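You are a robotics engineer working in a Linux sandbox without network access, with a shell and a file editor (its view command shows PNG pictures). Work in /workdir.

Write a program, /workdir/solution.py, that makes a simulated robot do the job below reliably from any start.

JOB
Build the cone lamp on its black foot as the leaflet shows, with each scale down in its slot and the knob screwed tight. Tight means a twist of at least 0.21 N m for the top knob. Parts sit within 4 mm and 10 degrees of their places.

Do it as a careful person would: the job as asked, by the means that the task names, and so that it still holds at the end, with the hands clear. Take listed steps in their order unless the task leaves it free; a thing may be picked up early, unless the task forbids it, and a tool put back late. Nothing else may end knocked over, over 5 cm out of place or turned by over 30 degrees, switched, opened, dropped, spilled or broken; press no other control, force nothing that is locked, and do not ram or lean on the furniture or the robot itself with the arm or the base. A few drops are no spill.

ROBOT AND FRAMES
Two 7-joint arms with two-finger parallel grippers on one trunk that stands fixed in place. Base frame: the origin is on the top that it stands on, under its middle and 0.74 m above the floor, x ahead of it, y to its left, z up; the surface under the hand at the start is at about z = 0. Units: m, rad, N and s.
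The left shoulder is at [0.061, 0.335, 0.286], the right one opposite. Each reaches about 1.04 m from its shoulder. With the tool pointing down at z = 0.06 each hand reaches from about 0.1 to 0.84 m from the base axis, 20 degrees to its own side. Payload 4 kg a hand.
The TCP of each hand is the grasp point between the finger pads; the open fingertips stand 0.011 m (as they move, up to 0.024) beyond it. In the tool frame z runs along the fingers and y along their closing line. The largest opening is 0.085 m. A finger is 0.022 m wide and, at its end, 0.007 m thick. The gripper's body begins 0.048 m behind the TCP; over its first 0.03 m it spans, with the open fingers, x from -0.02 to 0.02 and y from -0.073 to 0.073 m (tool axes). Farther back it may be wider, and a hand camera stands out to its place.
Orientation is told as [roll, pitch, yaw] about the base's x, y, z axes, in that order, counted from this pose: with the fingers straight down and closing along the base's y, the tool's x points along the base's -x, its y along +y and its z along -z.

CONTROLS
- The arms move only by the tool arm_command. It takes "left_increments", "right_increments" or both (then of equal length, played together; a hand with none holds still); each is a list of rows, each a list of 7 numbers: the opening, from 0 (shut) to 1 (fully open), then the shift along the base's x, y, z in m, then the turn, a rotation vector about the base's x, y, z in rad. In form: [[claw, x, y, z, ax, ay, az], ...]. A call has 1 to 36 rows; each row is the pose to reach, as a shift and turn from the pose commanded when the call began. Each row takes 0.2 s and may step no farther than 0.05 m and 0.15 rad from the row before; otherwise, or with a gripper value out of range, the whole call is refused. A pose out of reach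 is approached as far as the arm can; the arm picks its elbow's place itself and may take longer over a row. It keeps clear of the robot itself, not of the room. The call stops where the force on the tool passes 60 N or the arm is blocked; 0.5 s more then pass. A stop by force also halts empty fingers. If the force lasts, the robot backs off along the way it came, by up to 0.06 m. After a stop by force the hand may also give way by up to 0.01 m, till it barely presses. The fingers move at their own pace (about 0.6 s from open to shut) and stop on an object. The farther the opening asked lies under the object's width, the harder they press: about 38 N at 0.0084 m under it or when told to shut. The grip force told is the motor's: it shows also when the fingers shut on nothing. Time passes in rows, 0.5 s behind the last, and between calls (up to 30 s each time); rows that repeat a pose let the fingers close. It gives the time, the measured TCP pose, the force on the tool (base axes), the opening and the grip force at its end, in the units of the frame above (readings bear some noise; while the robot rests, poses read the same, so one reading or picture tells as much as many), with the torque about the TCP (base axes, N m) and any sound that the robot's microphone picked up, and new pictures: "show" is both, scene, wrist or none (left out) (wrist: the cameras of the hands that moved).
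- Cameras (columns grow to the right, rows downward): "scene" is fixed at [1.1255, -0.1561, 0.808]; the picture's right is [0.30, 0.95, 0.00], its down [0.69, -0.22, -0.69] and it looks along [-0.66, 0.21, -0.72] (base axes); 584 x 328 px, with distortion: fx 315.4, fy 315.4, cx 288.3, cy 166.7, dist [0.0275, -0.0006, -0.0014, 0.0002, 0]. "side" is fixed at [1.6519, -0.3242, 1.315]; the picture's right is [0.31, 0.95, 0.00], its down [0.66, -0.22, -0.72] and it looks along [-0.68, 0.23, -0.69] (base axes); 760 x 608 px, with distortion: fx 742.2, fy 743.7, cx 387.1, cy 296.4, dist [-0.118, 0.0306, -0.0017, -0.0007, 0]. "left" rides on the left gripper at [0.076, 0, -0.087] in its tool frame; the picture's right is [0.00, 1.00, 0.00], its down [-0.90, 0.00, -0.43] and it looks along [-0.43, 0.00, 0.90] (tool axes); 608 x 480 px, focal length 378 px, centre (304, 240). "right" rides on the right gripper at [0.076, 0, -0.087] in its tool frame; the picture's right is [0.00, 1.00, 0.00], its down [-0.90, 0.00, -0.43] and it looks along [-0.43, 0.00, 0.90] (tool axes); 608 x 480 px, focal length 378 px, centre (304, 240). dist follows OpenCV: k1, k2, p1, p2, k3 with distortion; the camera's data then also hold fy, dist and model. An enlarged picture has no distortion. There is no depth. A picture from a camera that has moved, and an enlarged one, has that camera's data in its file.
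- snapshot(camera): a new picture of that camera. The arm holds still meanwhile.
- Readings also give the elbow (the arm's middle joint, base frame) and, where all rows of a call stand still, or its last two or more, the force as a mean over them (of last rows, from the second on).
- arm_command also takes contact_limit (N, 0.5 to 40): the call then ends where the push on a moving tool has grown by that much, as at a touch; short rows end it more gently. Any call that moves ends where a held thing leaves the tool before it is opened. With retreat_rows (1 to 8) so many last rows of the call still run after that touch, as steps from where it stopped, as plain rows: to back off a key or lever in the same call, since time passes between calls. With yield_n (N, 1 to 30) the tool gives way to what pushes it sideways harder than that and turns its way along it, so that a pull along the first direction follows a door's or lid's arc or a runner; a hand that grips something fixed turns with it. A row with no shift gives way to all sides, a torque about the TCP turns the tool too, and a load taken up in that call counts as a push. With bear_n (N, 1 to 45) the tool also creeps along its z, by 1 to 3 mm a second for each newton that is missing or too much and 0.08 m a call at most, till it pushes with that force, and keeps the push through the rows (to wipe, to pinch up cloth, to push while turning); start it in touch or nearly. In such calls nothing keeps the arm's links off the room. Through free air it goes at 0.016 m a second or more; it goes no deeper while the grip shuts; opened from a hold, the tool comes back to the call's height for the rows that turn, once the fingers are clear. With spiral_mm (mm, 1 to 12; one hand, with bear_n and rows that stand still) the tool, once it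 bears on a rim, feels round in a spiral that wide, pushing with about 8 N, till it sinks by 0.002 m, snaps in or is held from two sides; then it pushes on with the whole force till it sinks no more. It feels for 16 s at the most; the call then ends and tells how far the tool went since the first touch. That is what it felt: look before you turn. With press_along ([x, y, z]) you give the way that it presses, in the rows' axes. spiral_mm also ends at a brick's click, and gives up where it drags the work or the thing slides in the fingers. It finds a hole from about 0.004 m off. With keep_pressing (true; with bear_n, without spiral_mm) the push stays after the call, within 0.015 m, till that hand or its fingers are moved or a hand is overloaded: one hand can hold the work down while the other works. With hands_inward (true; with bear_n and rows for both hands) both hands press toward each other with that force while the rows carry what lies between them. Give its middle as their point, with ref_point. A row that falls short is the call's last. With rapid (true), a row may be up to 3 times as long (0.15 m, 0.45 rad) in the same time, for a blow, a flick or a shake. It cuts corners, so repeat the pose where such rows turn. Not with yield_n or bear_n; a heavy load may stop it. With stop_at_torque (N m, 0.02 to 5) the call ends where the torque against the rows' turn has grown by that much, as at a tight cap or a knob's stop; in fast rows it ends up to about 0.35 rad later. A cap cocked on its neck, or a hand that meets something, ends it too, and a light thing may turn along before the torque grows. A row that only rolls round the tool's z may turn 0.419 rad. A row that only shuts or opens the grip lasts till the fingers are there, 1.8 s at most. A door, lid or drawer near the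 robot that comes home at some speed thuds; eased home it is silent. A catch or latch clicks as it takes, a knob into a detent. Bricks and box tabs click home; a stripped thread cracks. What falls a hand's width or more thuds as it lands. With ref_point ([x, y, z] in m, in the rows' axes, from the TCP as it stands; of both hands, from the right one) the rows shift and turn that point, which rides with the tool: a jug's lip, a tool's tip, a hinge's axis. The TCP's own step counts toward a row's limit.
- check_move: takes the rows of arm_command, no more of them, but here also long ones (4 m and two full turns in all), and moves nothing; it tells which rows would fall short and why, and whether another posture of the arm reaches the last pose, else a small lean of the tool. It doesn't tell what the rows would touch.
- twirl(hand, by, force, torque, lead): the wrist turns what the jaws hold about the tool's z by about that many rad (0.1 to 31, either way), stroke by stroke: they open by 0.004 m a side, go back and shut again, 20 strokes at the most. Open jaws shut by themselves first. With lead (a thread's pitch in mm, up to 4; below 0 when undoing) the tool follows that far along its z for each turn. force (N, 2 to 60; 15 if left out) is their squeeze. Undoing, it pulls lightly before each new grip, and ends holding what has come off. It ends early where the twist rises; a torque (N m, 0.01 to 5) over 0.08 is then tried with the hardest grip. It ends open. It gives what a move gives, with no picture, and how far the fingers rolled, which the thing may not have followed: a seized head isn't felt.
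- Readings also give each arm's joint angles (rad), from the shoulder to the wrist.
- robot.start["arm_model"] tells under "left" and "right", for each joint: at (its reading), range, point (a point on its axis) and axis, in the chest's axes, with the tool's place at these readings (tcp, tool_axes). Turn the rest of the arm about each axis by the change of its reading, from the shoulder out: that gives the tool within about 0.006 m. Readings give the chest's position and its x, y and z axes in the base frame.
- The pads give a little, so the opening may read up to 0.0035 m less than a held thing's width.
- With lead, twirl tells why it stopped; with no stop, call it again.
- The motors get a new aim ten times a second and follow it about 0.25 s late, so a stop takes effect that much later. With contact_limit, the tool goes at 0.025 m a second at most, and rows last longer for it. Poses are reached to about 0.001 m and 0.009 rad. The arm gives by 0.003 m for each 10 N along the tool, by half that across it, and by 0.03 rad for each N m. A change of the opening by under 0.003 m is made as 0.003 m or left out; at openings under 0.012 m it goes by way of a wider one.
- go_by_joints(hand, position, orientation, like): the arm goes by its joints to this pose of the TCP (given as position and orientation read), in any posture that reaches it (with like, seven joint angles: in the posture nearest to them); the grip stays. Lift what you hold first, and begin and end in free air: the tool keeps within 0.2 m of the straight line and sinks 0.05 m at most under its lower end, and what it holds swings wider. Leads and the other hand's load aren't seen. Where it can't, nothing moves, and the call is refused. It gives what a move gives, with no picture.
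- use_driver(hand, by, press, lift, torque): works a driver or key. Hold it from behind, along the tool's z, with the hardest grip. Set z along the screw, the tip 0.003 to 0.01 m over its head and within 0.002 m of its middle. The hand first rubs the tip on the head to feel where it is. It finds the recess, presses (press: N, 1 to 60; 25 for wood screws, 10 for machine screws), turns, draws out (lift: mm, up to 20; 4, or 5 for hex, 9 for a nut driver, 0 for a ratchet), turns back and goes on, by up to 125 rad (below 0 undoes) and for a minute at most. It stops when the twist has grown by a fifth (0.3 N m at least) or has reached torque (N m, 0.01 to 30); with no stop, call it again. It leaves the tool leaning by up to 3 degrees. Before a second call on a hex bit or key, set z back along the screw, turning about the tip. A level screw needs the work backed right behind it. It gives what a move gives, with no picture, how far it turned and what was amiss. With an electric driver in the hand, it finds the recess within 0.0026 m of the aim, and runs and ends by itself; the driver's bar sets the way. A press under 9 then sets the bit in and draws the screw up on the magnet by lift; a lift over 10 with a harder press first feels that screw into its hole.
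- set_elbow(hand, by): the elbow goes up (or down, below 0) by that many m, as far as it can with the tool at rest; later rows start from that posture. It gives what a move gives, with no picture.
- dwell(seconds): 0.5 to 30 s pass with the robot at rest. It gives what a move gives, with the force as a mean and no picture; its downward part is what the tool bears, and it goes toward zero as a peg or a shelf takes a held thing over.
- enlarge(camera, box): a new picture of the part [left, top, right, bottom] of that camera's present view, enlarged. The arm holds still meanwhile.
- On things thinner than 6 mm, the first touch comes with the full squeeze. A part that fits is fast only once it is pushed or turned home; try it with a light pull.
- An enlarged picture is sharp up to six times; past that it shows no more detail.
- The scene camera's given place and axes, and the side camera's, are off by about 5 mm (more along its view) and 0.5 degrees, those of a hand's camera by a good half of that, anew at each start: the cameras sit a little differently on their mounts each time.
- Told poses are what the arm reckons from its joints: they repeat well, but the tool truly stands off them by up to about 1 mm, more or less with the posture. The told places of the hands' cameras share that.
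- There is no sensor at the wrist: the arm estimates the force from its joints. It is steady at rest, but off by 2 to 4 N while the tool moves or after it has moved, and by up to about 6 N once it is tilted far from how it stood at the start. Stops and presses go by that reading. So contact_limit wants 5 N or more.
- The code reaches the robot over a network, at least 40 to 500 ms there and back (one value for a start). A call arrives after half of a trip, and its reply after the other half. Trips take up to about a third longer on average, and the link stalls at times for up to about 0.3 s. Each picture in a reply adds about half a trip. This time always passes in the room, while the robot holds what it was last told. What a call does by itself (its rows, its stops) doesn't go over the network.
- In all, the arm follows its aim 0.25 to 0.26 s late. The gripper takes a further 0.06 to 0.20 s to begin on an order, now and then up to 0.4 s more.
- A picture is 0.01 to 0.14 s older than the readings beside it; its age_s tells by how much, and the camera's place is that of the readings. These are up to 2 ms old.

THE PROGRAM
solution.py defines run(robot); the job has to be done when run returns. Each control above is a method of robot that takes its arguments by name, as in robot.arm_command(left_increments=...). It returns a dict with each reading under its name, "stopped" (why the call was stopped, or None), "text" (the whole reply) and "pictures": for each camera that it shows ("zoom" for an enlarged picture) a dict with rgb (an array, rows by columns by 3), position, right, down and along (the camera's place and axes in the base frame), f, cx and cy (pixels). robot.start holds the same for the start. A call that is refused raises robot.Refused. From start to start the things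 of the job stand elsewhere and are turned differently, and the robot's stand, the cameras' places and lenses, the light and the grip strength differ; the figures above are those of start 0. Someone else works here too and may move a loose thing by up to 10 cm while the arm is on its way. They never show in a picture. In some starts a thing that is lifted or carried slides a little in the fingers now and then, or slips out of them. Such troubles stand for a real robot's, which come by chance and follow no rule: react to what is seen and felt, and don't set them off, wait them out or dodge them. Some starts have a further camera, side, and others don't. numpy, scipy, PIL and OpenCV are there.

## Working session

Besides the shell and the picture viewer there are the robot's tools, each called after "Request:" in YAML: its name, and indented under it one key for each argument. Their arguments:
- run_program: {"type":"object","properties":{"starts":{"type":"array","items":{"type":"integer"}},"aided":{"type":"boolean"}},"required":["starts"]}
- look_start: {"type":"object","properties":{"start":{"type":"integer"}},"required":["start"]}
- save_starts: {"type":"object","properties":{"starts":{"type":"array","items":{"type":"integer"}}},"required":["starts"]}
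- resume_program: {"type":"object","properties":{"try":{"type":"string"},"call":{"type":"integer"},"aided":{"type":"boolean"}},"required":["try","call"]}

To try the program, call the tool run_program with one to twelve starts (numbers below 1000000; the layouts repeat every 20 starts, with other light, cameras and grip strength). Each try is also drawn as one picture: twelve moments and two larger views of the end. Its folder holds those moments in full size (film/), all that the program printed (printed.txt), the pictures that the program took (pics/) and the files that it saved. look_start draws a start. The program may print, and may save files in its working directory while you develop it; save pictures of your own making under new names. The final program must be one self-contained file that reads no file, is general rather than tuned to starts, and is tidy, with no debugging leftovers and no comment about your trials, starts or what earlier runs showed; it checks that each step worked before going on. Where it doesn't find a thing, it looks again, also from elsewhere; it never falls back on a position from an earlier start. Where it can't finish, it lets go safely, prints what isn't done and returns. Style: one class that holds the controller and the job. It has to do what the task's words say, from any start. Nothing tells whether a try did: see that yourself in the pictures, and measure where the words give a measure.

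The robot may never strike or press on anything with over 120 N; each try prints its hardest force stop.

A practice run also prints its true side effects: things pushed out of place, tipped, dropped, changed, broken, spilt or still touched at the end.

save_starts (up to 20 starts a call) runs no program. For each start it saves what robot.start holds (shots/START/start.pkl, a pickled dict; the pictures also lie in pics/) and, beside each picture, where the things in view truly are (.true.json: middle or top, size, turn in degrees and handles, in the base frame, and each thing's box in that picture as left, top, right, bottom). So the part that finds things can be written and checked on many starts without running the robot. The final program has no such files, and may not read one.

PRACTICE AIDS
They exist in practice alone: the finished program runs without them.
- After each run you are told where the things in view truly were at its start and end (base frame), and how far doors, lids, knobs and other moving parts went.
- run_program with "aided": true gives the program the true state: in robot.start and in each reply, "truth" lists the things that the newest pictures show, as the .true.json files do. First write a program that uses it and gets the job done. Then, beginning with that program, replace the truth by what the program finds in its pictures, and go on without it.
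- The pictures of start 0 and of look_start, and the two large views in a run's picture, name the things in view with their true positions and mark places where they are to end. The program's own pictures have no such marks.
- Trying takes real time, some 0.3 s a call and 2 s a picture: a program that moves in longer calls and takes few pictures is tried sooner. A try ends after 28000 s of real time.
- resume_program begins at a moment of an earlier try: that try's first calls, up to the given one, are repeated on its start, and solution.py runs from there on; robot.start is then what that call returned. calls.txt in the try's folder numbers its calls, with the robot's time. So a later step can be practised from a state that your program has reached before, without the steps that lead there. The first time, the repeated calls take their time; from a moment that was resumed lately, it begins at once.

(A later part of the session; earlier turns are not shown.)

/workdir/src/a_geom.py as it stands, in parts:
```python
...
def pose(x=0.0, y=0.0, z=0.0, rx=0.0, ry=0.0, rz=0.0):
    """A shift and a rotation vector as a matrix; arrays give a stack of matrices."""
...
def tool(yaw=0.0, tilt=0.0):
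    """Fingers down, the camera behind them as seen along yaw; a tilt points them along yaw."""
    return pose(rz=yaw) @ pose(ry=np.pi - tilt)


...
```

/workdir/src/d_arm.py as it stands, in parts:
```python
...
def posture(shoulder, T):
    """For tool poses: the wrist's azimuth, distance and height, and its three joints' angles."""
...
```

Request:
run_program:
  starts: [1,2,3,4,5,7,8,9,11,12,13,16]

```text
start 1: the program ran to its end; ended at 896 s after 551 calls; force stops 0; side effects: none; picture: runs/024_start1/film.png
truly, at the start (base frame, m): light sleeve middle [0.688, 0.098, 0.016], turned -45.0 degrees; large lamp ring middle [0.651, -0.064, 0.029], turned 135.0 degrees; large veneer scale middle [0.743, -0.135, 0.069], turned 135.0 degrees; large veneer scale middle [0.673, -0.206, 0.069], turned 135.0 degrees; large veneer scale middle [0.602, -0.277, 0.069], turned 135.0 degrees; large veneer scale middle [0.791, -0.183, 0.069], turned -45.0 degrees; large veneer scale middle [0.72, -0.253, 0.069], turned -45.0 degrees; large veneer scale middle [0.65, -0.324, 0.069], turned -45.0 degrees; medium lamp ring middle [0.53, -0.202, 0.027], turned -100.0 degrees; medium veneer scale middle [0.28, 0.328, 0.078], turned 135.0 degrees; medium veneer scale middle [0.209, 0.258, 0.078], turned 135.0 degrees; medium veneer scale middle [0.138, 0.187, 0.078], turned 135.0 degrees; medium veneer scale middle [0.335, 0.273, 0.078], turned -45.0 degrees; medium veneer scale middle [0.265, 0.202, 0.078], turned -45.0 degrees; medium veneer scale middle [0.194, 0.131, 0.078], turned -45.0 degrees; small lamp ring middle [0.588, 0.096, 0.014], turned 151.0 degrees
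truly, at the end (base frame, m): light sleeve middle [0.438, -0.029, 0.072], turned -52.0 degrees; large lamp ring middle [0.439, -0.028, 0.134], turned -166.0 degrees; large veneer scale middle [0.377, -0.044, 0.092], turned -165.0 degrees; large veneer scale middle [0.483, -0.074, 0.092], turned -46.0 degrees; large veneer scale middle [0.5, -0.012, 0.092], turned 14.0 degrees; large veneer scale middle [0.394, 0.017, 0.092], turned 135.0 degrees; large veneer scale middle [0.456, 0.033, 0.092], turned 75.0 degrees; large veneer scale middle [0.422, -0.089, 0.092], turned -106.0 degrees; medium lamp ring middle [0.438, -0.028, 0.172], turned -163.0 degrees; medium veneer scale middle [0.455, -0.085, 0.141], turned -73.0 degrees; medium veneer scale middle [0.496, -0.042, 0.141], turned -14.0 degrees; medium veneer scale middle [0.479, 0.014, 0.141], turned 46.0 degrees; medium veneer scale middle [0.381, -0.014, 0.141], turned 166.0 degrees; medium veneer scale middle [0.398, -0.071, 0.141], turned -134.0 degrees; medium veneer scale middle [0.421, 0.028, 0.141], turned 107.0 degrees; small lamp ring middle [0.438, -0.028, 0.194], turned 134.0 degrees
Trying again: the right hand was stopped on its way.
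EXC Refused: row 1 steps farther than a row can; nothing moved

start 2: the program ran to its end; ended at 907 s after 555 calls; force stops 0; side effects: none; picture: runs/024_start2/film.png
truly, at the start (base frame, m): light sleeve middle [0.541, 0.059, 0.052], turned 26.0 degrees; large lamp ring middle [0.651, -0.064, 0.029], turned 135.0 degrees; large veneer scale middle [0.743, -0.135, 0.069], turned 135.0 degrees; large veneer scale middle [0.673, -0.206, 0.069], turned 135.0 degrees; large veneer scale middle [0.602, -0.277, 0.069], turned 135.0 degrees; large veneer scale middle [0.791, -0.183, 0.069], turned -45.0 degrees; large veneer scale middle [0.72, -0.253, 0.069], turned -45.0 degrees; large veneer scale middle [0.65, -0.324, 0.069], turned -45.0 degrees; medium lamp ring middle [0.52, -0.18, 0.027], turned 50.0 degrees; medium veneer scale middle [0.28, 0.328, 0.078], turned 135.0 degrees; medium veneer scale middle [0.209, 0.258, 0.078], turned 135.0 degrees; medium veneer scale middle [0.138, 0.187, 0.078], turned 135.0 degrees; medium veneer scale middle [0.335, 0.273, 0.078], turned -45.0 degrees; medium veneer scale middle [0.265, 0.202, 0.078], turned -45.0 degrees; medium veneer scale middle [0.194, 0.131, 0.078], turned -45.0 degrees; small lamp ring middle [0.537, 0.158, 0.014], turned 51.0 degrees
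truly, at the end (base frame, m): light sleeve middle [0.438, -0.028, 0.072], turned 21.0 degrees; large lamp ring middle [0.439, -0.028, 0.134], turned -166.0 degrees; large veneer scale middle [0.377, -0.044, 0.092], turned -167.0 degrees; large veneer scale middle [0.456, 0.033, 0.092], turned 74.0 degrees; large veneer scale middle [0.5, -0.013, 0.092], turned 14.0 degrees; large veneer scale middle [0.394, 0.017, 0.092], turned 134.0 degrees; large veneer scale middle [0.421, -0.09, 0.092], turned -106.0 degrees; large veneer scale middle [0.483, -0.074, 0.092], turned -46.0 degrees; medium lamp ring middle [0.438, -0.028, 0.172], turned 135.0 degrees; medium veneer scale middle [0.454, -0.086, 0.141], turned -76.0 degrees; medium veneer scale middle [0.48, 0.014, 0.141], turned 45.0 degrees; medium veneer scale middle [0.496, -0.043, 0.141], turned -15.0 degrees; medium veneer scale middle [0.381, -0.014, 0.141], turned 168.0 degrees; medium veneer scale middle [0.396, -0.07, 0.141], turned -135.0 degrees; medium veneer scale middle [0.422, 0.029, 0.141], turned 107.0 degrees; small lamp ring middle [0.438, -0.028, 0.194], turned 135.0 degrees
Trying again: the right hand was stopped on its way.
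EXC Refused: row 1 steps farther than a row can; nothing moved

start 3: the program ran to its end; ended at 1091 s after 564 calls; force stops 0; side effects: none; picture: runs/024_start3/film.png
truly, at the start (base frame, m): light sleeve middle [0.536, 0.074, 0.052], turned -169.0 degrees; large lamp ring middle [0.651, -0.064, 0.029], turned 135.0 degrees; large veneer scale middle [0.743, -0.135, 0.069], turned 135.0 degrees; large veneer scale middle [0.673, -0.206, 0.069], turned 135.0 degrees; large veneer scale middle [0.602, -0.277, 0.069], turned 135.0 degrees; large veneer scale middle [0.791, -0.183, 0.069], turned -45.0 degrees; large veneer scale middle [0.72, -0.253, 0.069], turned -45.0 degrees; large veneer scale middle [0.65, -0.324, 0.069], turned -45.0 degrees; medium lamp ring middle [0.509, -0.182, 0.027], turned 145.0 degrees; medium veneer scale middle [0.28, 0.328, 0.078], turned 135.0 degrees; medium veneer scale middle [0.209, 0.258, 0.078], turned 135.0 degrees; medium veneer scale middle [0.138, 0.187, 0.078], turned 135.0 degrees; medium veneer scale middle [0.335, 0.273, 0.078], turned -45.0 degrees; medium veneer scale middle [0.265, 0.202, 0.078], turned -45.0 degrees; medium veneer scale middle [0.194, 0.131, 0.078], turned -45.0 degrees; small lamp ring middle [0.621, 0.106, 0.011], turned -155.0 degrees
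truly, at the end (base frame, m): light sleeve middle [0.439, -0.029, 0.072], turned -167.0 degrees; large lamp ring middle [0.439, -0.028, 0.134], turned -166.0 degrees; large veneer scale middle [0.377, -0.044, 0.092], turned -165.0 degrees; large veneer scale middle [0.457, 0.033, 0.092], turned 74.0 degrees; large veneer scale middle [0.483, -0.075, 0.092], turned -47.0 degrees; large veneer scale middle [0.395, 0.018, 0.092], turned 134.0 degrees; large veneer scale middle [0.421, -0.089, 0.092], turned -106.0 degrees; large veneer scale middle [0.501, -0.013, 0.092], turned 13.0 degrees; medium lamp ring middle [0.438, -0.028, 0.172], turned 75.0 degrees; medium veneer scale middle [0.496, -0.043, 0.141], turned -14.0 degrees; medium veneer scale middle [0.454, -0.086, 0.141], turned -74.0 degrees; medium veneer scale middle [0.48, 0.013, 0.141], turned 46.0 degrees; medium veneer scale middle [0.381, -0.013, 0.141], turned 164.0 degrees; medium veneer scale middle [0.423, 0.028, 0.141], turned 105.0 degrees; medium veneer scale middle [0.397, -0.071, 0.141], turned -135.0 degrees; small lamp ring middle [0.439, -0.028, 0.194], turned -106.0 degrees
Trying again: the right hand was stopped on its way.
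EXC Refused: row 1 steps farther than a row can; nothing moved

start 4: the program ran to its end; ended at 693 s after 443 calls; force stops 0; side effects: none; picture: runs/024_start4/film.png
truly, at the start (base frame, m): light sleeve middle [0.601, 0.028, 0.052], turned 135.0 degrees; large lamp ring middle [0.679, -0.038, 0.029], turned 123.0 degrees; large veneer scale middle [0.743, -0.135, 0.069], turned 135.0 degrees; large veneer scale middle [0.673, -0.206, 0.069], turned 135.0 degrees; large veneer scale middle [0.602, -0.277, 0.069], turned 135.0 degrees; large veneer scale middle [0.791, -0.183, 0.069], turned -45.0 degrees; large veneer scale middle [0.72, -0.253, 0.069], turned -45.0 degrees; large veneer scale middle [0.65, -0.324, 0.069], turned -45.0 degrees; medium lamp ring middle [0.52, -0.158, 0.027], turned -97.0 degrees; medium veneer scale middle [0.28, 0.328, 0.078], turned 135.0 degrees; medium veneer scale middle [0.209, 0.258, 0.078], turned 135.0 degrees; medium veneer scale middle [0.138, 0.187, 0.078], turned 135.0 degrees; medium veneer scale middle [0.335, 0.273, 0.078], turned -45.0 degrees; medium veneer scale middle [0.265, 0.202, 0.078], turned -45.0 degrees; medium veneer scale middle [0.194, 0.131, 0.078], turned -45.0 degrees; small lamp ring middle [0.565, 0.117, 0.014], turned -59.0 degrees
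truly, at the end (base frame, m): light sleeve middle [0.439, -0.028, 0.072], turned 126.0 degrees; large lamp ring middle [0.439, -0.028, 0.134], turned 74.0 degrees; large veneer scale middle [0.377, -0.045, 0.092], turned -164.0 degrees; large veneer scale middle [0.5, -0.012, 0.092], turned 14.0 degrees; large veneer scale middle [0.422, -0.089, 0.092], turned -106.0 degrees; large veneer scale middle [0.394, 0.017, 0.092], turned 135.0 degrees; large veneer scale middle [0.483, -0.074, 0.092], turned -45.0 degrees; large veneer scale middle [0.456, 0.033, 0.092], turned 75.0 degrees; medium lamp ring middle [0.439, -0.028, 0.172], turned -165.0 degrees; medium veneer scale middle [0.423, 0.029, 0.141], turned 106.0 degrees; medium veneer scale middle [0.48, 0.014, 0.141], turned 46.0 degrees; medium veneer scale middle [0.397, -0.07, 0.141], turned -136.0 degrees; medium veneer scale middle [0.454, -0.085, 0.141], turned -76.0 degrees; medium veneer scale middle [0.382, -0.013, 0.141], turned 165.0 degrees; medium veneer scale middle [0.194, 0.131, 0.078], turned -45.0 degrees; small lamp ring middle [0.565, 0.117, 0.014], turned -59.0 degrees
Trying again: the left hand was stopped on its way.
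Trying again: there is no way to bring the medium scale to its place.
Trying again: there is no way to bring the medium scale to its place.
Trying again: there is no way to bring the medium scale to its place.
EXC RuntimeError: there is no way to bring the medium scale to its place

start 5: the program ran to its end; ended at 1068 s after 582 calls; force stops 0; side effects: none; picture: runs/024_start5/film.png
truly, at the start (base frame, m): light sleeve middle [0.704, 0.086, 0.017], turned -47.0 degrees; large lamp ring middle [0.618, -0.028, 0.029], turned 42.0 degrees; large veneer scale middle [0.743, -0.135, 0.069], turned 135.0 degrees; large veneer scale middle [0.673, -0.206, 0.069], turned 135.0 degrees; large veneer scale middle [0.602, -0.277, 0.069], turned 135.0 degrees; large veneer scale middle [0.791, -0.183, 0.069], turned -45.0 degrees; large veneer scale middle [0.72, -0.253, 0.069], turned -45.0 degrees; large veneer scale middle [0.65, -0.324, 0.069], turned -45.0 degrees; medium lamp ring middle [0.522, -0.204, 0.027], turned 171.0 degrees; medium veneer scale middle [0.28, 0.328, 0.078], turned 135.0 degrees; medium veneer scale middle [0.209, 0.258, 0.078], turned 135.0 degrees; medium veneer scale middle [0.138, 0.187, 0.078], turned 135.0 degrees; medium veneer scale middle [0.335, 0.273, 0.078], turned -45.0 degrees; medium veneer scale middle [0.265, 0.202, 0.078], turned -45.0 degrees; medium veneer scale middle [0.194, 0.131, 0.078], turned -45.0 degrees; small lamp ring middle [0.489, 0.079, 0.014], turned -110.0 degrees
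truly, at the end (base frame, m): light sleeve middle [0.439, -0.028, 0.072], turned 148.0 degrees; large lamp ring middle [0.438, -0.028, 0.134], turned 74.0 degrees; large veneer scale middle [0.377, -0.044, 0.092], turned -165.0 degrees; large veneer scale middle [0.483, -0.074, 0.092], turned -46.0 degrees; large veneer scale middle [0.5, -0.013, 0.092], turned 14.0 degrees; large veneer scale middle [0.394, 0.017, 0.092], turned 134.0 degrees; large veneer scale middle [0.456, 0.033, 0.092], turned 75.0 degrees; large veneer scale middle [0.422, -0.09, 0.092], turned -106.0 degrees; medium lamp ring middle [0.438, -0.029, 0.172], turned 135.0 degrees; medium veneer scale middle [0.381, -0.013, 0.141], turned 165.0 degrees; medium veneer scale middle [0.454, -0.086, 0.141], turned -75.0 degrees; medium veneer scale middle [0.48, 0.013, 0.141], turned 45.0 degrees; medium veneer scale middle [0.496, -0.044, 0.141], turned -15.0 degrees; medium veneer scale middle [0.396, -0.07, 0.141], turned -136.0 degrees; medium veneer scale middle [0.423, 0.028, 0.141], turned 105.0 degrees; small lamp ring middle [0.438, -0.029, 0.194], turned -164.0 degrees
Trying again: the right hand was stopped on its way.
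EXC Refused: row 1 steps farther than a row can; nothing moved

start 7: the program ran to its end; ended at 109 s after 64 calls; force stops 0; side effects: none; picture: runs/024_start7/film.png
truly, at the start (base frame, m): light sleeve middle [0.479, 0.223, 0.052], turned -56.0 degrees; large lamp ring middle [0.625, -0.112, 0.029], turned -37.0 degrees; large veneer scale middle [0.743, -0.135, 0.069], turned 135.0 degrees; large veneer scale middle [0.673, -0.206, 0.069], turned 135.0 degrees; large veneer scale middle [0.602, -0.277, 0.069], turned 135.0 degrees; large veneer scale middle [0.791, -0.183, 0.069], turned -45.0 degrees; large veneer scale middle [0.72, -0.254, 0.069], turned -45.0 degrees; large veneer scale middle [0.65, -0.324, 0.069], turned -45.0 degrees; medium lamp ring middle [0.504, -0.189, 0.027], turned 150.0 degrees; medium veneer scale middle [0.28, 0.328, 0.078], turned 135.0 degrees; medium veneer scale middle [0.209, 0.258, 0.078], turned 135.0 degrees; medium veneer scale middle [0.138, 0.187, 0.078], turned 135.0 degrees; medium veneer scale middle [0.335, 0.273, 0.078], turned -45.0 degrees; medium veneer scale middle [0.265, 0.202, 0.078], turned -45.0 degrees; medium veneer scale middle [0.194, 0.131, 0.078], turned -45.0 degrees; small lamp ring middle [0.556, 0.055, 0.014], turned -167.0 degrees
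truly, at the end (base frame, m): light sleeve middle [0.479, 0.223, 0.052], turned -56.0 degrees; large lamp ring middle [0.625, -0.112, 0.029], turned -37.0 degrees; large veneer scale middle [0.743, -0.135, 0.069], turned 135.0 degrees; large veneer scale middle [0.673, -0.206, 0.069], turned 135.0 degrees; large veneer scale middle [0.602, -0.277, 0.069], turned 135.0 degrees; large veneer scale middle [0.791, -0.183, 0.069], turned -45.0 degrees; large veneer scale middle [0.72, -0.254, 0.069], turned -45.0 degrees; large veneer scale middle [0.65, -0.324, 0.069], turned -45.0 degrees; medium lamp ring middle [0.504, -0.189, 0.027], turned 150.0 degrees; medium veneer scale middle [0.28, 0.328, 0.078], turned 135.0 degrees; medium veneer scale middle [0.209, 0.258, 0.078], turned 135.0 degrees; medium veneer scale middle [0.138, 0.187, 0.078], turned 135.0 degrees; medium veneer scale middle [0.335, 0.273, 0.078], turned -45.0 degrees; medium veneer scale middle [0.265, 0.202, 0.078], turned -45.0 degrees; medium veneer scale middle [0.194, 0.131, 0.078], turned -45.0 degrees; small lamp ring middle [0.556, 0.055, 0.014], turned -167.0 degrees
Trying again: the left hand was stopped on its way.
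Trying again: the left hand was stopped on its way.
Trying again: the left hand was stopped on its way.
EXC RuntimeError: the left hand was stopped on its way

start 8: the program ran to its end; ended at 1089 s after 565 calls; force stops 0; side effects: none; picture: runs/024_start8/film.png
truly, at the start (base frame, m): light sleeve middle [0.507, 0.039, 0.052], turned -45.0 degrees; large lamp ring middle [0.651, -0.064, 0.029], turned 135.0 degrees; large veneer scale middle [0.743, -0.135, 0.069], turned 135.0 degrees; large veneer scale middle [0.673, -0.206, 0.069], turned 135.0 degrees; large veneer scale middle [0.602, -0.277, 0.069], turned 135.0 degrees; large veneer scale middle [0.791, -0.183, 0.069], turned -45.0 degrees; large veneer scale middle [0.72, -0.253, 0.069], turned -45.0 degrees; large veneer scale middle [0.65, -0.324, 0.069], turned -45.0 degrees; medium lamp ring middle [0.511, -0.213, 0.027], turned -160.0 degrees; medium veneer scale middle [0.28, 0.328, 0.078], turned 135.0 degrees; medium veneer scale middle [0.209, 0.258, 0.078], turned 135.0 degrees; medium veneer scale middle [0.138, 0.187, 0.078], turned 135.0 degrees; medium veneer scale middle [0.335, 0.273, 0.078], turned -45.0 degrees; medium veneer scale middle [0.265, 0.202, 0.078], turned -45.0 degrees; medium veneer scale middle [0.194, 0.131, 0.078], turned -45.0 degrees; small lamp ring middle [0.627, 0.1, 0.011], turned 98.0 degrees
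truly, at the end (base frame, m): light sleeve middle [0.439, -0.029, 0.072], turned -42.0 degrees; large lamp ring middle [0.439, -0.028, 0.134], turned -167.0 degrees; large veneer scale middle [0.377, -0.043, 0.092], turned -167.0 degrees; large veneer scale middle [0.483, -0.075, 0.092], turned -46.0 degrees; large veneer scale middle [0.501, -0.014, 0.092], turned 13.0 degrees; large veneer scale middle [0.395, 0.018, 0.092], turned 134.0 degrees; large veneer scale middle [0.421, -0.089, 0.092], turned -107.0 degrees; large veneer scale middle [0.457, 0.033, 0.092], turned 73.0 degrees; medium lamp ring middle [0.439, -0.028, 0.172], turned 135.0 degrees; medium veneer scale middle [0.454, -0.085, 0.141], turned -74.0 degrees; medium veneer scale middle [0.424, 0.029, 0.141], turned 103.0 degrees; medium veneer scale middle [0.481, 0.013, 0.141], turned 43.0 degrees; medium veneer scale middle [0.382, -0.012, 0.141], turned 165.0 degrees; medium veneer scale middle [0.396, -0.07, 0.141], turned -135.0 degrees; medium veneer scale middle [0.496, -0.043, 0.141], turned -14.0 degrees; small lamp ring middle [0.438, -0.028, 0.194], turned -165.0 degrees
Trying again: the left hand was stopped on its way.
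Trying again: the right hand was stopped on its way.
EXC Refused: row 1 steps farther than a row can; nothing moved

start 9: the program ran to its end; ended at 1208 s after 599 calls; force stops 0; side effects: none; picture: runs/024_start9/film.png
truly, at the start (base frame, m): light sleeve middle [0.468, 0.113, 0.052], turned 123.0 degrees; large lamp ring middle [0.653, -0.095, 0.029], turned -133.0 degrees; large veneer scale middle [0.743, -0.135, 0.069], turned 135.0 degrees; large veneer scale middle [0.673, -0.206, 0.069], turned 135.0 degrees; large veneer scale middle [0.602, -0.277, 0.069], turned 135.0 degrees; large veneer scale middle [0.791, -0.183, 0.069], turned -45.0 degrees; large veneer scale middle [0.72, -0.253, 0.069], turned -45.0 degrees; large veneer scale middle [0.65, -0.324, 0.069], turned -45.0 degrees; medium lamp ring middle [0.499, -0.18, 0.027], turned -86.0 degrees; medium veneer scale middle [0.28, 0.328, 0.078], turned 135.0 degrees; medium veneer scale middle [0.209, 0.258, 0.078], turned 135.0 degrees; medium veneer scale middle [0.138, 0.187, 0.078], turned 135.0 degrees; medium veneer scale middle [0.335, 0.273, 0.078], turned -45.0 degrees; medium veneer scale middle [0.265, 0.202, 0.078], turned -45.0 degrees; medium veneer scale middle [0.194, 0.131, 0.078], turned -45.0 degrees; small lamp ring middle [0.548, 0.069, 0.014], turned 135.0 degrees
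truly, at the end (base frame, m): light sleeve middle [0.438, -0.028, 0.072], turned 111.0 degrees; large lamp ring middle [0.439, -0.028, 0.134], turned -165.0 degrees; large veneer scale middle [0.377, -0.045, 0.092], turned -164.0 degrees; large veneer scale middle [0.455, 0.033, 0.092], turned 74.0 degrees; large veneer scale middle [0.484, -0.074, 0.092], turned -45.0 degrees; large veneer scale middle [0.394, 0.017, 0.092], turned 135.0 degrees; large veneer scale middle [0.422, -0.09, 0.092], turned -105.0 degrees; large veneer scale middle [0.5, -0.012, 0.092], turned 15.0 degrees; medium lamp ring middle [0.439, -0.028, 0.172], turned -104.0 degrees; medium veneer scale middle [0.496, -0.043, 0.141], turned -14.0 degrees; medium veneer scale middle [0.397, -0.071, 0.141], turned -135.0 degrees; medium veneer scale middle [0.423, 0.029, 0.141], turned 106.0 degrees; medium veneer scale middle [0.381, -0.014, 0.141], turned 166.0 degrees; medium veneer scale middle [0.455, -0.085, 0.141], turned -74.0 degrees; medium veneer scale middle [0.48, 0.014, 0.141], turned 45.0 degrees; small lamp ring middle [0.439, -0.028, 0.194], turned 14.0 degrees
Trying again: the right hand was stopped on its way.
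EXC Refused: row 1 steps farther than a row can; nothing moved

start 11: the program ran to its end; ended at 987 s after 575 calls; force stops 0; side effects: none; picture: runs/024_start11/film.png
truly, at the start (base frame, m): light sleeve middle [0.564, -0.01, 0.052], turned -106.0 degrees; large lamp ring middle [0.651, -0.064, 0.029], turned 135.0 degrees; large veneer scale middle [0.743, -0.135, 0.069], turned 135.0 degrees; large veneer scale middle [0.673, -0.206, 0.069], turned 135.0 degrees; large veneer scale middle [0.602, -0.277, 0.069], turned 135.0 degrees; large veneer scale middle [0.791, -0.183, 0.069], turned -45.0 degrees; large veneer scale middle [0.72, -0.253, 0.069], turned -45.0 degrees; large veneer scale middle [0.65, -0.324, 0.069], turned -45.0 degrees; medium lamp ring middle [0.516, -0.216, 0.027], turned 140.0 degrees; medium veneer scale middle [0.28, 0.328, 0.078], turned 135.0 degrees; medium veneer scale middle [0.209, 0.258, 0.078], turned 135.0 degrees; medium veneer scale middle [0.138, 0.187, 0.078], turned 135.0 degrees; medium veneer scale middle [0.335, 0.273, 0.078], turned -45.0 degrees; medium veneer scale middle [0.265, 0.202, 0.078], turned -45.0 degrees; medium veneer scale middle [0.194, 0.131, 0.078], turned -45.0 degrees; small lamp ring middle [0.6, 0.07, 0.014], turned -171.0 degrees
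truly, at the end (base frame, m): light sleeve middle [0.438, -0.028, 0.072], turned -106.0 degrees; large lamp ring middle [0.439, -0.028, 0.134], turned -164.0 degrees; large veneer scale middle [0.377, -0.045, 0.092], turned -164.0 degrees; large veneer scale middle [0.422, -0.09, 0.092], turned -105.0 degrees; large veneer scale middle [0.484, -0.073, 0.092], turned -45.0 degrees; large veneer scale middle [0.393, 0.016, 0.092], turned 135.0 degrees; large veneer scale middle [0.455, 0.033, 0.092], turned 75.0 degrees; large veneer scale middle [0.5, -0.011, 0.092], turned 16.0 degrees; medium lamp ring middle [0.439, -0.028, 0.172], turned 76.0 degrees; medium veneer scale middle [0.496, -0.043, 0.141], turned -14.0 degrees; medium veneer scale middle [0.455, -0.085, 0.141], turned -73.0 degrees; medium veneer scale middle [0.397, -0.071, 0.141], turned -135.0 degrees; medium veneer scale middle [0.381, -0.015, 0.141], turned 168.0 degrees; medium veneer scale middle [0.422, 0.028, 0.141], turned 107.0 degrees; medium veneer scale middle [0.48, 0.014, 0.141], turned 46.0 degrees; small lamp ring middle [0.438, -0.028, 0.194], turned -104.0 degrees
Trying again: the right hand was stopped on its way.
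EXC Refused: row 1 steps farther than a row can; nothing moved

start 12: the program ran to its end; ended at 944 s after 566 calls; force stops 0; side effects: none; picture: runs/024_start12/film.png
truly, at the start (base frame, m): light sleeve middle [0.599, 0.026, 0.052], turned -148.0 degrees; large lamp ring middle [0.65, -0.081, 0.029], turned 117.0 degrees; large veneer scale middle [0.708, -0.17, 0.069], turned 135.0 degrees; large veneer scale middle [0.637, -0.241, 0.069], turned 135.0 degrees; large veneer scale middle [0.567, -0.312, 0.069], turned 135.0 degrees; large veneer scale middle [0.756, -0.218, 0.069], turned -45.0 degrees; large veneer scale middle [0.685, -0.289, 0.069], turned -45.0 degrees; large veneer scale middle [0.614, -0.36, 0.069], turned -45.0 degrees; medium lamp ring middle [0.547, -0.176, 0.027], turned -60.0 degrees; medium veneer scale middle [0.244, 0.293, 0.078], turned 135.0 degrees; medium veneer scale middle [0.174, 0.222, 0.078], turned 135.0 degrees; medium veneer scale middle [0.103, 0.151, 0.078], turned 135.0 degrees; medium veneer scale middle [0.3, 0.238, 0.078], turned -45.0 degrees; medium veneer scale middle [0.229, 0.167, 0.078], turned -45.0 degrees; medium veneer scale middle [0.158, 0.096, 0.078], turned -45.0 degrees; small lamp ring middle [0.513, 0.046, 0.014], turned 135.0 degrees
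truly, at the end (base frame, m): light sleeve middle [0.404, -0.064, 0.072], turned -167.0 degrees; large lamp ring middle [0.403, -0.063, 0.134], turned 74.0 degrees; large veneer scale middle [0.386, -0.124, 0.092], turned -106.0 degrees; large veneer scale middle [0.421, -0.002, 0.092], turned 74.0 degrees; large veneer scale middle [0.342, -0.079, 0.092], turned -166.0 degrees; large veneer scale middle [0.465, -0.048, 0.092], turned 14.0 degrees; large veneer scale middle [0.447, -0.109, 0.092], turned -46.0 degrees; large veneer scale middle [0.359, -0.017, 0.092], turned 134.0 degrees; medium lamp ring middle [0.403, -0.063, 0.172], turned 14.0 degrees; medium veneer scale middle [0.46, -0.079, 0.141], turned -15.0 degrees; medium veneer scale middle [0.446, -0.022, 0.141], turned 44.0 degrees; medium veneer scale middle [0.418, -0.121, 0.141], turned -76.0 degrees; medium veneer scale middle [0.347, -0.048, 0.141], turned 165.0 degrees; medium veneer scale middle [0.389, -0.006, 0.141], turned 104.0 degrees; medium veneer scale middle [0.361, -0.104, 0.141], turned -137.0 degrees; small lamp ring middle [0.403, -0.063, 0.194], turned 136.0 degrees
Trying again: the right hand was stopped on its way.
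EXC Refused: row 1 steps farther than a row can; nothing moved

start 13: the program ran to its end; ended at 1154 s after 646 calls; force stops 0; side effects: none; picture: runs/024_start13/film.png
truly, at the start (base frame, m): light sleeve middle [0.635, 0.069, 0.052], turned -137.0 degrees; large lamp ring middle [0.651, -0.064, 0.029], turned 135.0 degrees; large veneer scale middle [0.743, -0.135, 0.069], turned 135.0 degrees; large veneer scale middle [0.673, -0.206, 0.069], turned 135.0 degrees; large veneer scale middle [0.602, -0.277, 0.069], turned 135.0 degrees; large veneer scale middle [0.791, -0.183, 0.069], turned -45.0 degrees; large veneer scale middle [0.72, -0.253, 0.069], turned -45.0 degrees; large veneer scale middle [0.65, -0.324, 0.069], turned -45.0 degrees; medium lamp ring middle [0.541, -0.173, 0.027], turned 135.0 degrees; medium veneer scale middle [0.28, 0.328, 0.078], turned 135.0 degrees; medium veneer scale middle [0.209, 0.258, 0.078], turned 135.0 degrees; medium veneer scale middle [0.138, 0.187, 0.078], turned 135.0 degrees; medium veneer scale middle [0.335, 0.273, 0.078], turned -45.0 degrees; medium veneer scale middle [0.265, 0.202, 0.078], turned -45.0 degrees; medium veneer scale middle [0.194, 0.131, 0.078], turned -45.0 degrees; small lamp ring middle [0.409, 0.124, 0.014], turned 113.0 degrees
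truly, at the end (base frame, m): light sleeve middle [0.436, -0.03, 0.072], turned -145.0 degrees; large lamp ring middle [0.436, -0.029, 0.134], turned -163.0 degrees; large veneer scale middle [0.375, -0.048, 0.092], turned -163.0 degrees; large veneer scale middle [0.422, -0.091, 0.092], turned -103.0 degrees; large veneer scale middle [0.451, 0.033, 0.092], turned 78.0 degrees; large veneer scale middle [0.39, 0.014, 0.092], turned 136.0 degrees; large veneer scale middle [0.483, -0.073, 0.092], turned -44.0 degrees; large veneer scale middle [0.498, -0.011, 0.092], turned 17.0 degrees; medium lamp ring middle [0.436, -0.029, 0.172], turned -165.0 degrees; medium veneer scale middle [0.451, -0.087, 0.141], turned -76.0 degrees; medium veneer scale middle [0.494, -0.045, 0.141], turned -14.0 degrees; medium veneer scale middle [0.394, -0.071, 0.141], turned -136.0 degrees; medium veneer scale middle [0.422, 0.028, 0.141], turned 105.0 degrees; medium veneer scale middle [0.379, -0.014, 0.141], turned 165.0 degrees; medium veneer scale middle [0.478, 0.012, 0.141], turned 44.0 degrees; small lamp ring middle [0.525, 0.114, 0.014], turned 75.0 degrees
Trying again: the small ring could not be taken.
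Trying again: the small ring could not be taken.
Trying again: the small ring could not be taken.
EXC RuntimeError: the small ring could not be taken

start 16: the program ran to its end; ended at 1232 s after 687 calls; force stops 0; side effects: none; picture: runs/024_start16/film.png
truly, at the start (base frame, m): light sleeve middle [0.559, -0.015, 0.052], turned 114.0 degrees; large lamp ring middle [0.716, 0.002, 0.028], turned -39.0 degrees; large veneer scale middle [0.743, -0.135, 0.069], turned 135.0 degrees; large veneer scale middle [0.673, -0.206, 0.069], turned 135.0 degrees; large veneer scale middle [0.602, -0.277, 0.069], turned 135.0 degrees; large veneer scale middle [0.791, -0.183, 0.069], turned -45.0 degrees; large veneer scale middle [0.72, -0.253, 0.069], turned -45.0 degrees; large veneer scale middle [0.65, -0.324, 0.069], turned -45.0 degrees; medium lamp ring middle [0.553, -0.187, 0.027], turned 170.0 degrees; medium veneer scale middle [0.28, 0.328, 0.078], turned 135.0 degrees; medium veneer scale middle [0.209, 0.258, 0.078], turned 135.0 degrees; medium veneer scale middle [0.138, 0.187, 0.078], turned 135.0 degrees; medium veneer scale middle [0.335, 0.273, 0.078], turned -45.0 degrees; medium veneer scale middle [0.265, 0.202, 0.078], turned -45.0 degrees; medium veneer scale middle [0.194, 0.131, 0.078], turned -45.0 degrees; small lamp ring middle [0.516, 0.177, 0.014], turned -68.0 degrees
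truly, at the end (base frame, m): light sleeve middle [0.439, -0.028, 0.072], turned 117.0 degrees; large lamp ring middle [0.439, -0.028, 0.134], turned -106.0 degrees; large veneer scale middle [0.377, -0.044, 0.092], turned -165.0 degrees; large veneer scale middle [0.501, -0.012, 0.092], turned 14.0 degrees; large veneer scale middle [0.484, -0.073, 0.092], turned -45.0 degrees; large veneer scale middle [0.394, 0.017, 0.092], turned 135.0 degrees; large veneer scale middle [0.456, 0.033, 0.092], turned 74.0 degrees; large veneer scale middle [0.422, -0.089, 0.092], turned -106.0 degrees; medium lamp ring middle [0.439, -0.028, 0.172], turned 134.0 degrees; medium veneer scale middle [0.453, -0.086, 0.141], turned -76.0 degrees; medium veneer scale middle [0.424, 0.029, 0.141], turned 105.0 degrees; medium veneer scale middle [0.481, 0.013, 0.141], turned 45.0 degrees; medium veneer scale middle [0.382, -0.012, 0.141], turned 164.0 degrees; medium veneer scale middle [0.397, -0.07, 0.141], turned -135.0 degrees; medium veneer scale middle [0.496, -0.045, 0.141], turned -16.0 degrees; small lamp ring middle [0.439, -0.028, 0.194], turned -105.0 degrees
Trying again: the small ring could not be taken.
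Trying again: the small ring could not be taken.
Trying again: the small ring could not be taken.
Trying again: the right hand was stopped on its way.
EXC Refused: row 1 steps farther than a row can; nothing moved
```

```bash
cd /workdir
for s in 1 2 3; do echo == $s; sed -n '/^set_knob/,$p' runs/024_start$s/log.txt | grep -v '^  File\|^    [a-z]*[ .(].*self\|\^\^' | cut -c1-230 | head -24; done; for s in 4 7 8; do echo == $s; grep -B4 -m1 RECOVER runs/024_start$s/log.txt | cut -c1-300; done
```

```text
== 1
set_knob  #518 t=780 cpu=26
   plan knob at [392.8 310.7   9.3] yaw -2.7 lean 1.5: left cost 0.1 tool lean 1 lift [ 0.  0. 45.] posture [-0.   0.4  0.8]
    locate knob v79 [ 0.6 -0.5  0.9  1.1 -0.7 -6.6] share 0.86 n 124
    feel #526 True off [ 0.2  0.3 -0.1] F [ 0.3 -0.4 -0.1] M [-0.2 -0.9  1.8]
    grip True w 31.3 f 21.9 F [ 0.3 -0.3  0.5]
    feel #528 True off [ 0.6 -0.2 -0.1] F [-0.5  0.9 -0.9] M [-1.4 -3.7  0.6]
    locate small ring v80 [-0.  -0.9  0.3 -0.   0.   0. ] share 0.73 n 121
    refine held v81 [-0.4 -0.7 -0.4 -0.2  0.1  0. ] share 0.83 n 122
    locate held v81 [-0.4 -0.7 -0.4 -0.2  0.1  0. ] share 0.83 n 122
      #536 arm_command stopped in row 9 (left hand): touch []
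    feel #536 False off [0.1 0.2 2.9] F [-0.2 -2.2  1.9] M [ 0.2 -2.3  0.9]
    feel #537 True off [0.1 0.2 0. ] F [-0.1 -2.3  1.6] M [ 0.4 -2.2  0.9]
    feel #539 True off [0.1 0.2 0. ] F [ 0.2 -0.7 -1.5] M [-0.4 -3.4  1.9]
tighten_knob  #540 t=813 cpu=27
    locate knob v82 [ 0.6  0.3 -0.4 -0.1 -0.1  0.2] share 0.91 n 127
      #547 twirl  ['fingers rolled: 16.057', 'strokes: 6']
      #548 arm_command  ['right hand out of reach, approached as far as the arm can: row 10 (row 10: joint 6, 7 at its end (1 is at the shoulder); short by 0.005 m and 0.087 rad)']
  RECOVER RuntimeError: the right hand was stopped on its way
tighten_knob  #548 t=893 cpu=27
      #550 arm_command  ['right hand out of reach, approached as far as the arm can: row 1 (row 1: joint 6, 7 at its end (1 is at the shoulder); short by 0.002 m and 0.122 rad)']
Traceback (most recent call last):
== 2
set_knob  #521 t=789 cpu=27
   plan knob at [442.6 111.5   8.5] yaw -3.3 lean 2.9: left cost 0.1 tool lean 3 lift [ 0.  0. 45.] posture [-0.   0.5 -1.2]
    locate knob v79 [-0.7  1.3  2.1  1.2  2.4 -6.4] share 0.75 n 121
    feel #530 True off [ 0.2  0.2 -0.6] F [ 0.1 -0.7  0. ] M [ 0.1 -1.4  0.6]
    grip True w 31.2 f 37.8 F [-1.1 -2.6 -0.4]
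    feel #532 True off [ 0.5 -0.4  0.2] F [ 1.7 -0.9 -1.2] M [ 1.5  1.2 -0.7]
    locate small ring v80 [-0.6 -0.1  0.6  0.1 -0.   0.1] share 0.59 n 143
    refine held v81 [ 0.2  0.  -0.   0.3  0.2  0.1] share 0.76 n 130
    locate held v81 [ 0.2  0.  -0.   0.3  0.2  0.1] share 0.76 n 130
      #540 arm_command stopped in row 9 (left hand): touch []
    feel #540 False off [-0.5  0.3  3.2] F [ 0.6 -0.2  1.1] M [ 0.5 -0.3  0.2]
    feel #541 True off [-0.4  0.3  0. ] F [-1.1  0.   0.8] M [ 1.2  0.9 -0.8]
    feel #543 True off [-0.   0.5 -0.3] F [ 2.6 -0.6 -0.1] M [ 0.3  2.7 -2.1]
tighten_knob  #544 t=825 cpu=28
    locate knob v82 [ 0.2  0.  -1.  -0.2 -0.1 -0. ] share 0.91 n 127
      #551 twirl  ['fingers rolled: 16.057', 'strokes: 6']
      #552 arm_command  ['right hand out of reach, approached as far as the arm can: row 10 (row 10: joint 6, 7 at its end (1 is at the shoulder); short by 0.005 m and 0.087 rad)']
  RECOVER RuntimeError: the right hand was stopped on its way
tighten_knob  #552 t=904 cpu=29
      #554 arm_command  ['right hand out of reach, approached as far as the arm can: row 1 (row 1: joint 6, 7 at its end (1 is at the shoulder); short by 0.002 m and 0.122 rad)']
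Traceback (most recent call last):
== 3
set_knob  #530 t=962 cpu=28
   plan knob at [422.3 264.5   9.6] yaw 16.9 lean 0.5: left cost 0.7 tool lean 1 lift [ 0.  0. 45.] posture [ 0.   0.5 -1.3]
    locate knob v81 [ 0.3  0.8  0.6 -0.3  0.7 -7.9] share 0.86 n 123
    feel #539 True off [ 0.1 -0.1 -0.4] F [ 0.8 -3.3  4. ] M [ 4.1 -0.6 -0.2]
    grip True w 31.1 f 37.4 F [ 0.8 -2.8  3.5]
    feel #541 True off [-0.1  0.3  0.2] F [ 0.2 -1.3  0.7] M [ 0.9 -2.1  0.3]
    locate small ring v82 [-0.4 -0.2  0.2  0.  -0.   0. ] share 0.67 n 143
    refine held v83 [ 0.1  0.1  0.4  0.2  0.2 -0. ] share 0.81 n 122
    locate held v83 [ 0.1  0.1  0.4  0.2  0.2 -0. ] share 0.81 n 121
      #549 arm_command stopped in row 9 (left hand): touch []
    feel #549 False off [ 0.2 -0.   2.3] F [ 0.8 -2.9  3.9] M [5.1 0.  0.5]
    feel #550 True off [ 0.2 -0.   0. ] F [ 0.8 -2.8  3.8] M [ 5.1 -0.1  0.5]
    feel #552 True off [ 0.5 -0.3  0.3] F [-1.  -2.1  0.9] M [ 1.7 -3.5 -0.1]
tighten_knob  #553 t=1006 cpu=28
    locate knob v84 [ 0.1 -0.2 -0.4  0.  -0.1 -0.1] share 0.89 n 127
      #560 twirl  ['fingers rolled: 16.057', 'strokes: 6']
      #561 arm_command  ['right hand out of reach, approached as far as the arm can: row 10 (row 10: joint 6, 7 at its end (1 is at the shoulder); short by 0.004 m and 0.07 rad)']
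  RECOVER RuntimeError: the right hand was stopped on its way
tighten_knob  #561 t=1088 cpu=29
      #563 arm_command  ['right hand out of reach, approached as far as the arm can: row 1 (row 1: joint 6, 7 at its end (1 is at the shoulder); short by 0.002 m and 0.122 rad)']
Traceback (most recent call last):
== 4
    feel #370 True off [-0.4  0.3  0.4] F [2.5 0.6 1.2] M [0.6 3.7 3.2]
    grip True w 12.0 f 22.6 F [2.7 0.5 1.4]
    feel #372 True off [ 0.7 -0.2  0. ] F [ 2.  -0.9  0.2] M [ 0.2  2.9 -1.3]
      #373 arm_command stopped in row 1 (left hand): the held thing left the tool; the commanded pose is now the measured one []
  RECOVER RuntimeError: the left hand was stopped on its way
== 7
    detect knob v15 [695.   25.1   1. ] yaw 16.2 lean 4.4 share 0.81 n 503
thread sleeve #55 t=87 cpu=12
   plan sleeve at [478.6 222.6  10. ] yaw 4.8 lean 0.1: left cost 0.5 tool lean 60 lift [ 0.  0. 45.] posture [-0.7  1.5  2.7]
      #58 arm_command  ['left hand out of reach, approached as far as the arm can: row 4 (row 4: joint 1, 6 at its end (1 is at the shoulder); short by 0.011 m and 0.07 rad)']
  RECOVER RuntimeError: the left hand was stopped on its way
== 8
    feel #61 True off [ 0.1  0.2 -0.3] F [-1.  -1.   2.8] M [ 3.1 -2.8  2.2]
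    grip True w 33.6 f 26.1 F [-0.5 -1.8  4.5]
    feel #63 True off [ 0.6  0.  -0.2] F [-0.3 -1.4 -0.1] M [ 0.8  0.6 -0.9]
      #64 arm_command stopped in row 3 (left hand): the held thing left the tool; the commanded pose is now the measured one []
  RECOVER RuntimeError: the left hand was stopped on its way
```

```bash
cd /workdir && python - <<'E'
from vo import *
for sh,p in (((0.0605,0.3354,0.2857),(0.4293, 0.1647, 0.3072)),((0.0605,-0.3354,0.2857),(0.4411, -0.1278, 0.3059))):
    print(posture(np.array(sh),pose(*p)@tool()))
E
echo; grep -h "held" runs/024_start*/log.txt | grep locate | awk -F'[][]' '{n=split($2,a," "); m=0; for(i=1;i<=3;i++){v=a[i]<0?-a[i]:a[i]; if(v>m)m=v}; r=0; for(i=4;i<=6;i++){v=a[i]<0?-a[i]:a[i]; if(v>r)r=v}; if(m>1.8||r>2.5)print}' | head -30; echo; for s in 1 2 3 4 5 8 9 11 12 13 16; do echo -n "$s: "; grep -c "^search" runs/024_start$s/log.txt; done | tr '\n' ' '; echo; grep -n "^search" runs/024_start*/log.txt | cut -c1-80 | head -40
```

```text
[-0.43  0.41  0.33  0.    1.32  2.71]
[ 0.5   0.43  0.33  0.    1.34 -2.64]

    locate held v18 [ 0.7 -0.5  5.7  0.4 16.4  0.7] share 0.63 n 140
    locate held v18 [ 1.4 -1.2  6.2  0.4 17.7  0.5] share 0.69 n 139
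    locate held v18 [ 2.5 -0.3  6.2 -0.3 16.6  0.1] share 0.67 n 142
    locate held v18 [-0.1 -0.2  5.5  0.  15.5 -0.2] share 0.64 n 140
    locate held v22 [-1.9  0.2  1.2  1.7  1.3 -2.8] share 0.77 n 284
    locate held v27 [-1.6 -0.5  2.2 -0.4  2.4  0.1] share 0.54 n 125
    locate held v38 [ 0.2 -0.1  1.4 -0.4 -4.2  0.1] share 0.78 n 115
    locate held v59 [ 0.2  0.1  0.2 -0.2 -4.5  0.5] share 0.79 n 110
    locate held v69 [-0.1  0.   0.4 -0.4 -3.6  0.3] share 0.82 n 106
    locate held v18 [ 2.4  0.3  5.3 -1.5 19.  -0.3] share 0.69 n 142
    locate held v110 [-7.7 -1.8  4.9  0.4  6.   0.1] share 0.30 n 191
    locate held v113 [ 0.6 -0.8 -0.3 -0.9 -3.6  0.2] share 0.70 n 99
    locate held v126 [-0.4 -0.5  4.8  0.   1.8  0. ] share 0.80 n 122
    locate held v18 [ 1.3  0.1  6.2 -0.1 17.2 -0.2] share 0.65 n 141
    locate held v20 [-0.4 -0.   6.3 -1.  17.4  0.3] share 0.61 n 140
    locate held v18 [-0.8 -0.2  7.6  0.  15.7 -0.4] share 0.64 n 141
    locate held v28 [ 0.2  0.2  1.7  0.1 -4.5  0.1] share 0.79 n 118
    locate held v47 [ 0.2  0.7  1.1  0.2 -4.8 -0.1] share 0.78 n 115
    locate held v54 [ 0.2  0.2  1.  -0.1 -8.4  0.2] share 0.83 n 107
    locate held v43 [ 0.   0.5  0.9  0.3 -3.1 -0.3] share 0.78 n 113
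    locate held v80 [ 0.4  0.5  0.1  0.6 -2.8 -0.3] share 0.73 n 98
    locate held v87 [-0.1  0.1  4.2 -0.1  0.3 -0.2] share 0.87 n 120
    locate held v19 [-1.4  0.6  7.3 -0.4 16.9  0. ] share 0.63 n 137
    locate held v29 [-0.6  0.   0.4  0.  -3.4 -0.2] share 0.77 n 115
    locate held v47 [-6.8 -0.2 13.9  0.2 -0.   0.2] share 0.85 n 285
    locate held v50 [ 0.5  0.1 -0.  -0.5 -3.7  0.5] share 0.81 n 106
    locate held v70 [-0.1  0.3  2.3 -0.2  0.2 -0.2] share 0.73 n 188
    locate held v73 [ 0.3 -0.6 -0.1 -0.  -3.9  0.1] share 0.72 n 100
    locate held v18 [-1.4  1.5  9.2 -0.  16.7 -0.1] share 0.62 n 138

1: 0 2: 0 3: 0 4: 0 5: 2 8: 0 9: 0 11: 0 12: 1 13: 24 16: 21 
runs/024_start12/log.txt:260:search small ring #415 t=663 cpu=24
runs/024_start13/log.txt:658:search small ring #505 t=891 cpu=27
runs/024_start13/log.txt:666:search small ring #511 t=901 cpu=28
runs/024_start13/log.txt:674:search small ring #517 t=912 cpu=28
runs/024_start13/log.txt:682:search small ring #523 t=922 cpu=29
runs/024_start13/log.txt:690:search small ring #529 t=934 cpu=29
runs/024_start13/log.txt:698:search small ring #535 t=944 cpu=30
runs/024_start13/log.txt:708:search small ring #541 t=956 cpu=30
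runs/024_start13/log.txt:716:search small ring #547 t=968 cpu=31
runs/024_start13/log.txt:724:search small ring #553 t=980 cpu=31
runs/024_start13/log.txt:732:search small ring #559 t=991 cpu=31
runs/024_start13/log.txt:740:search small ring #565 t=1002 cpu=32
runs/024_start13/log.txt:748:search small ring #571 t=1012 cpu=32
runs/024_start13/log.txt:758:search small ring #577 t=1023 cpu=33
runs/024_start13/log.txt:766:search small ring #583 t=1033 cpu=33
runs/024_start13/log.txt:774:search small ring #589 t=1045 cpu=34
runs/024_start13/log.txt:782:search small ring #595 t=1057 cpu=34
runs/024_start13/log.txt:790:search small ring #601 t=1067 cpu=35
runs/024_start13/log.txt:798:search small ring #607 t=1079 cpu=35
runs/024_start13/log.txt:808:search small ring #613 t=1091 cpu=36
runs/024_start13/log.txt:816:search small ring #619 t=1101 cpu=36
runs/024_start13/log.txt:824:search small ring #625 t=1112 cpu=37
runs/024_start13/log.txt:832:search small ring #631 t=1124 cpu=37
runs/024_start13/log.txt:840:search small ring #637 t=1136 cpu=37
runs/024_start13/log.txt:848:search small ring #643 t=1147 cpu=38
runs/024_start16/log.txt:283:search small ring #437 t=760 cpu=25
runs/024_start16/log.txt:287:search small ring #443 t=769 cpu=25
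runs/024_start16/log.txt:291:search small ring #449 t=778 cpu=26
runs/024_start16/log.txt:295:search small ring #455 t=788 cpu=26
runs/024_start16/log.txt:299:search small ring #461 t=797 cpu=26
runs/024_start16/log.txt:303:search small ring #467 t=807 cpu=27
runs/024_start16/log.txt:309:search small ring #473 t=817 cpu=27
runs/024_start16/log.txt:313:search small ring #479 t=826 cpu=28
runs/024_start16/log.txt:317:search small ring #485 t=835 cpu=28
runs/024_start16/log.txt:321:search small ring #491 t=845 cpu=29
runs/024_start16/log.txt:325:search small ring #497 t=854 cpu=29
runs/024_start16/log.txt:329:search small ring #503 t=864 cpu=30
runs/024_start16/log.txt:335:search small ring #509 t=874 cpu=30
runs/024_start16/log.txt:339:search small ring #515 t=883 cpu=31
runs/024_start16/log.txt:343:search small ring #521 t=893 cpu=31
```

```bash
cd /workdir && sed -n '/^thread small ring/,$p' runs/024_start13/log.txt | cut -c1-200 | head -14; echo; sed -n '/^thread small ring/,$p' runs/024_start16/log.txt | cut -c1-200 | head -8;  echo; grep -A12 -m1 RECOVER runs/024_start4/log.txt | cut -c1-200; echo;  grep -A8 -m1 RECOVER runs/024_start8/log.txt | cut -c1-200
```

```text
thread small ring #501 t=881 cpu=27
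   plan small ring at [523.1 113.6   9.2] yaw 74.9 lean 0.2: left cost 0.0 tool lean 0 lift [ 0.  0. 45.] posture [-0.   0.7 -0.7]
      #502 arm_command  ['hardest press of base, trunk or arm so far: 48 N']
      #503 arm_command  ['hardest press of base, trunk or arm so far: 48 N']
      #504 arm_command  ['hardest press of base, trunk or arm so far: 48 N']
    locate small ring v74 [ 0.4 -2.2  0.7 -0.3  0.1 -0.2] share 0.00 n 204
search small ring #505 t=891 cpu=27
      #506 arm_command  ['hardest press of base, trunk or arm so far: 48 N']
      #507 arm_command  ['hardest press of base, trunk or arm so far: 48 N']
    detect small ring v75 [525.5 113.3   9.7] yaw 74.6 lean 0.5 share 1.00 n 204
   plan small ring at [525.5 113.3   9.7] yaw 74.6 lean 0.5: left cost 0.0 tool lean 1 lift [ 0.  0. 45.] posture [-0.   0.7 -0.7]
      #509 arm_command  ['hardest press of base, trunk or arm so far: 48 N']
      #510 arm_command  ['hardest press of base, trunk or arm so far: 48 N']
    locate small ring v76 [ 0.1  0.1  0.  -0.4 -0.4  0.1] share 0.00 n 204

thread small ring #434 t=754 cpu=24
   plan small ring at [516.4 177.7  10.4] yaw 52.1 lean 0.9: left cost 0.0 tool lean 1 lift [ 0.  0. 45.] posture [ 0.   0.7 -0.2]
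    locate small ring v66 [ 0.5 -0.9  0.1 -0.7 -0.5 -0.2] share 0.00 n 204
search small ring #437 t=760 cpu=25
    detect small ring v67 [516.4 177.6  11.7] yaw 51.7 lean 1.3 share 0.96 n 204
   plan small ring at [516.4 177.6  11.7] yaw 51.7 lean 1.3: left cost 0.0 tool lean 1 lift [ 0.  0. 45.] posture [-0.   0.7 -0.1]
    locate small ring v68 [ 0.6 -1.  -1.2  0.2 -1.4  0.1] share 0.00 n 204
search small ring #443 t=769 cpu=25

  RECOVER RuntimeError: the left hand was stopped on its way
insert_scale medium ring #373 t=582 cpu=23
   plan medium scale at [248.1 217.9 101.7] yaw -44.7 lean 0.0: left cost 1.3 tool lean 5 lift [ 0.  0. 45.] posture [0.  0.7 0.2]
    locate medium scale v60 [ 0.8  0.5  0.4  0.1 -0.7 -0.2] share 0.81 n 110
    feel #377 True off [-0.3 -0.2  0.7] F [ 2.2  0.7 -0.1] M [-0.3  1.7  1.1]
    grip True w 12.0 f 26.4 F [ 2.   0.8 -0.2]
    feel #379 True off [-0.8  0.1  0.5] F [2.5 1.  0.4] M [-1.5  3.6 -0.2]
    locate medium ring v61 [-0.4 -0.  -0.  -0.  -0.  -0.1] share 0.71 n 107
    refine held v61 [-0.2  0.  -0.4 -0.1 -0.1  0.3] share 0.79 n 107
    locate held v61 [ 0.  -0.1 -0.7 -0.1 -0.3  0.4] share 0.80 n 106
    feel #387 True off [-0.5  0.1  0.4] F [2.3 0.9 0.8] M [-0.2  2.1  0.5]
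    feel #388 True off [-0.2 -0.3  3.1] F [1.9 1.7 7. ] M [-0.8  2.8  0.5]
    feel #389 True off [-0.2 -0.3  0.1] F [2.7 0.8 1.7] M [-1.2  3.   0.6]

  RECOVER RuntimeError: the left hand was stopped on its way
thread sleeve #64 t=127 cpu=13
   plan sleeve at [507.7  39.2  10. ] yaw -6.5 lean 0.2: left cost 0.4 tool lean 60 lift [ 0.  0. 45.] posture [-0.8  1.6  2.4]
    locate sleeve v17 [ 1.  -0.2 -0.5 -0.1  0.1 -3. ] share 0.81 n 157
    feel #68 True off [-0.6  0.  -0.3] F [ 0.3 -1.2  3.1] M [ 3.  -3.3  1.4]
    grip True w 33.2 f 25.9 F [ 0.1 -1.2  3.5]
    feel #70 True off [-0.2 -0.4  0.6] F [ 1.1 -1.4 -1.6] M [-0.9  1.6 -0.7]
    locate foot v18 [ 0.3  0.6 -0.3 -0.2 -0.1 -0. ] share 0.59 n 79
    refine held v19 [-0.9  0.5 -0.1  0.1  0.2  0.1] share 0.90 n 154
```

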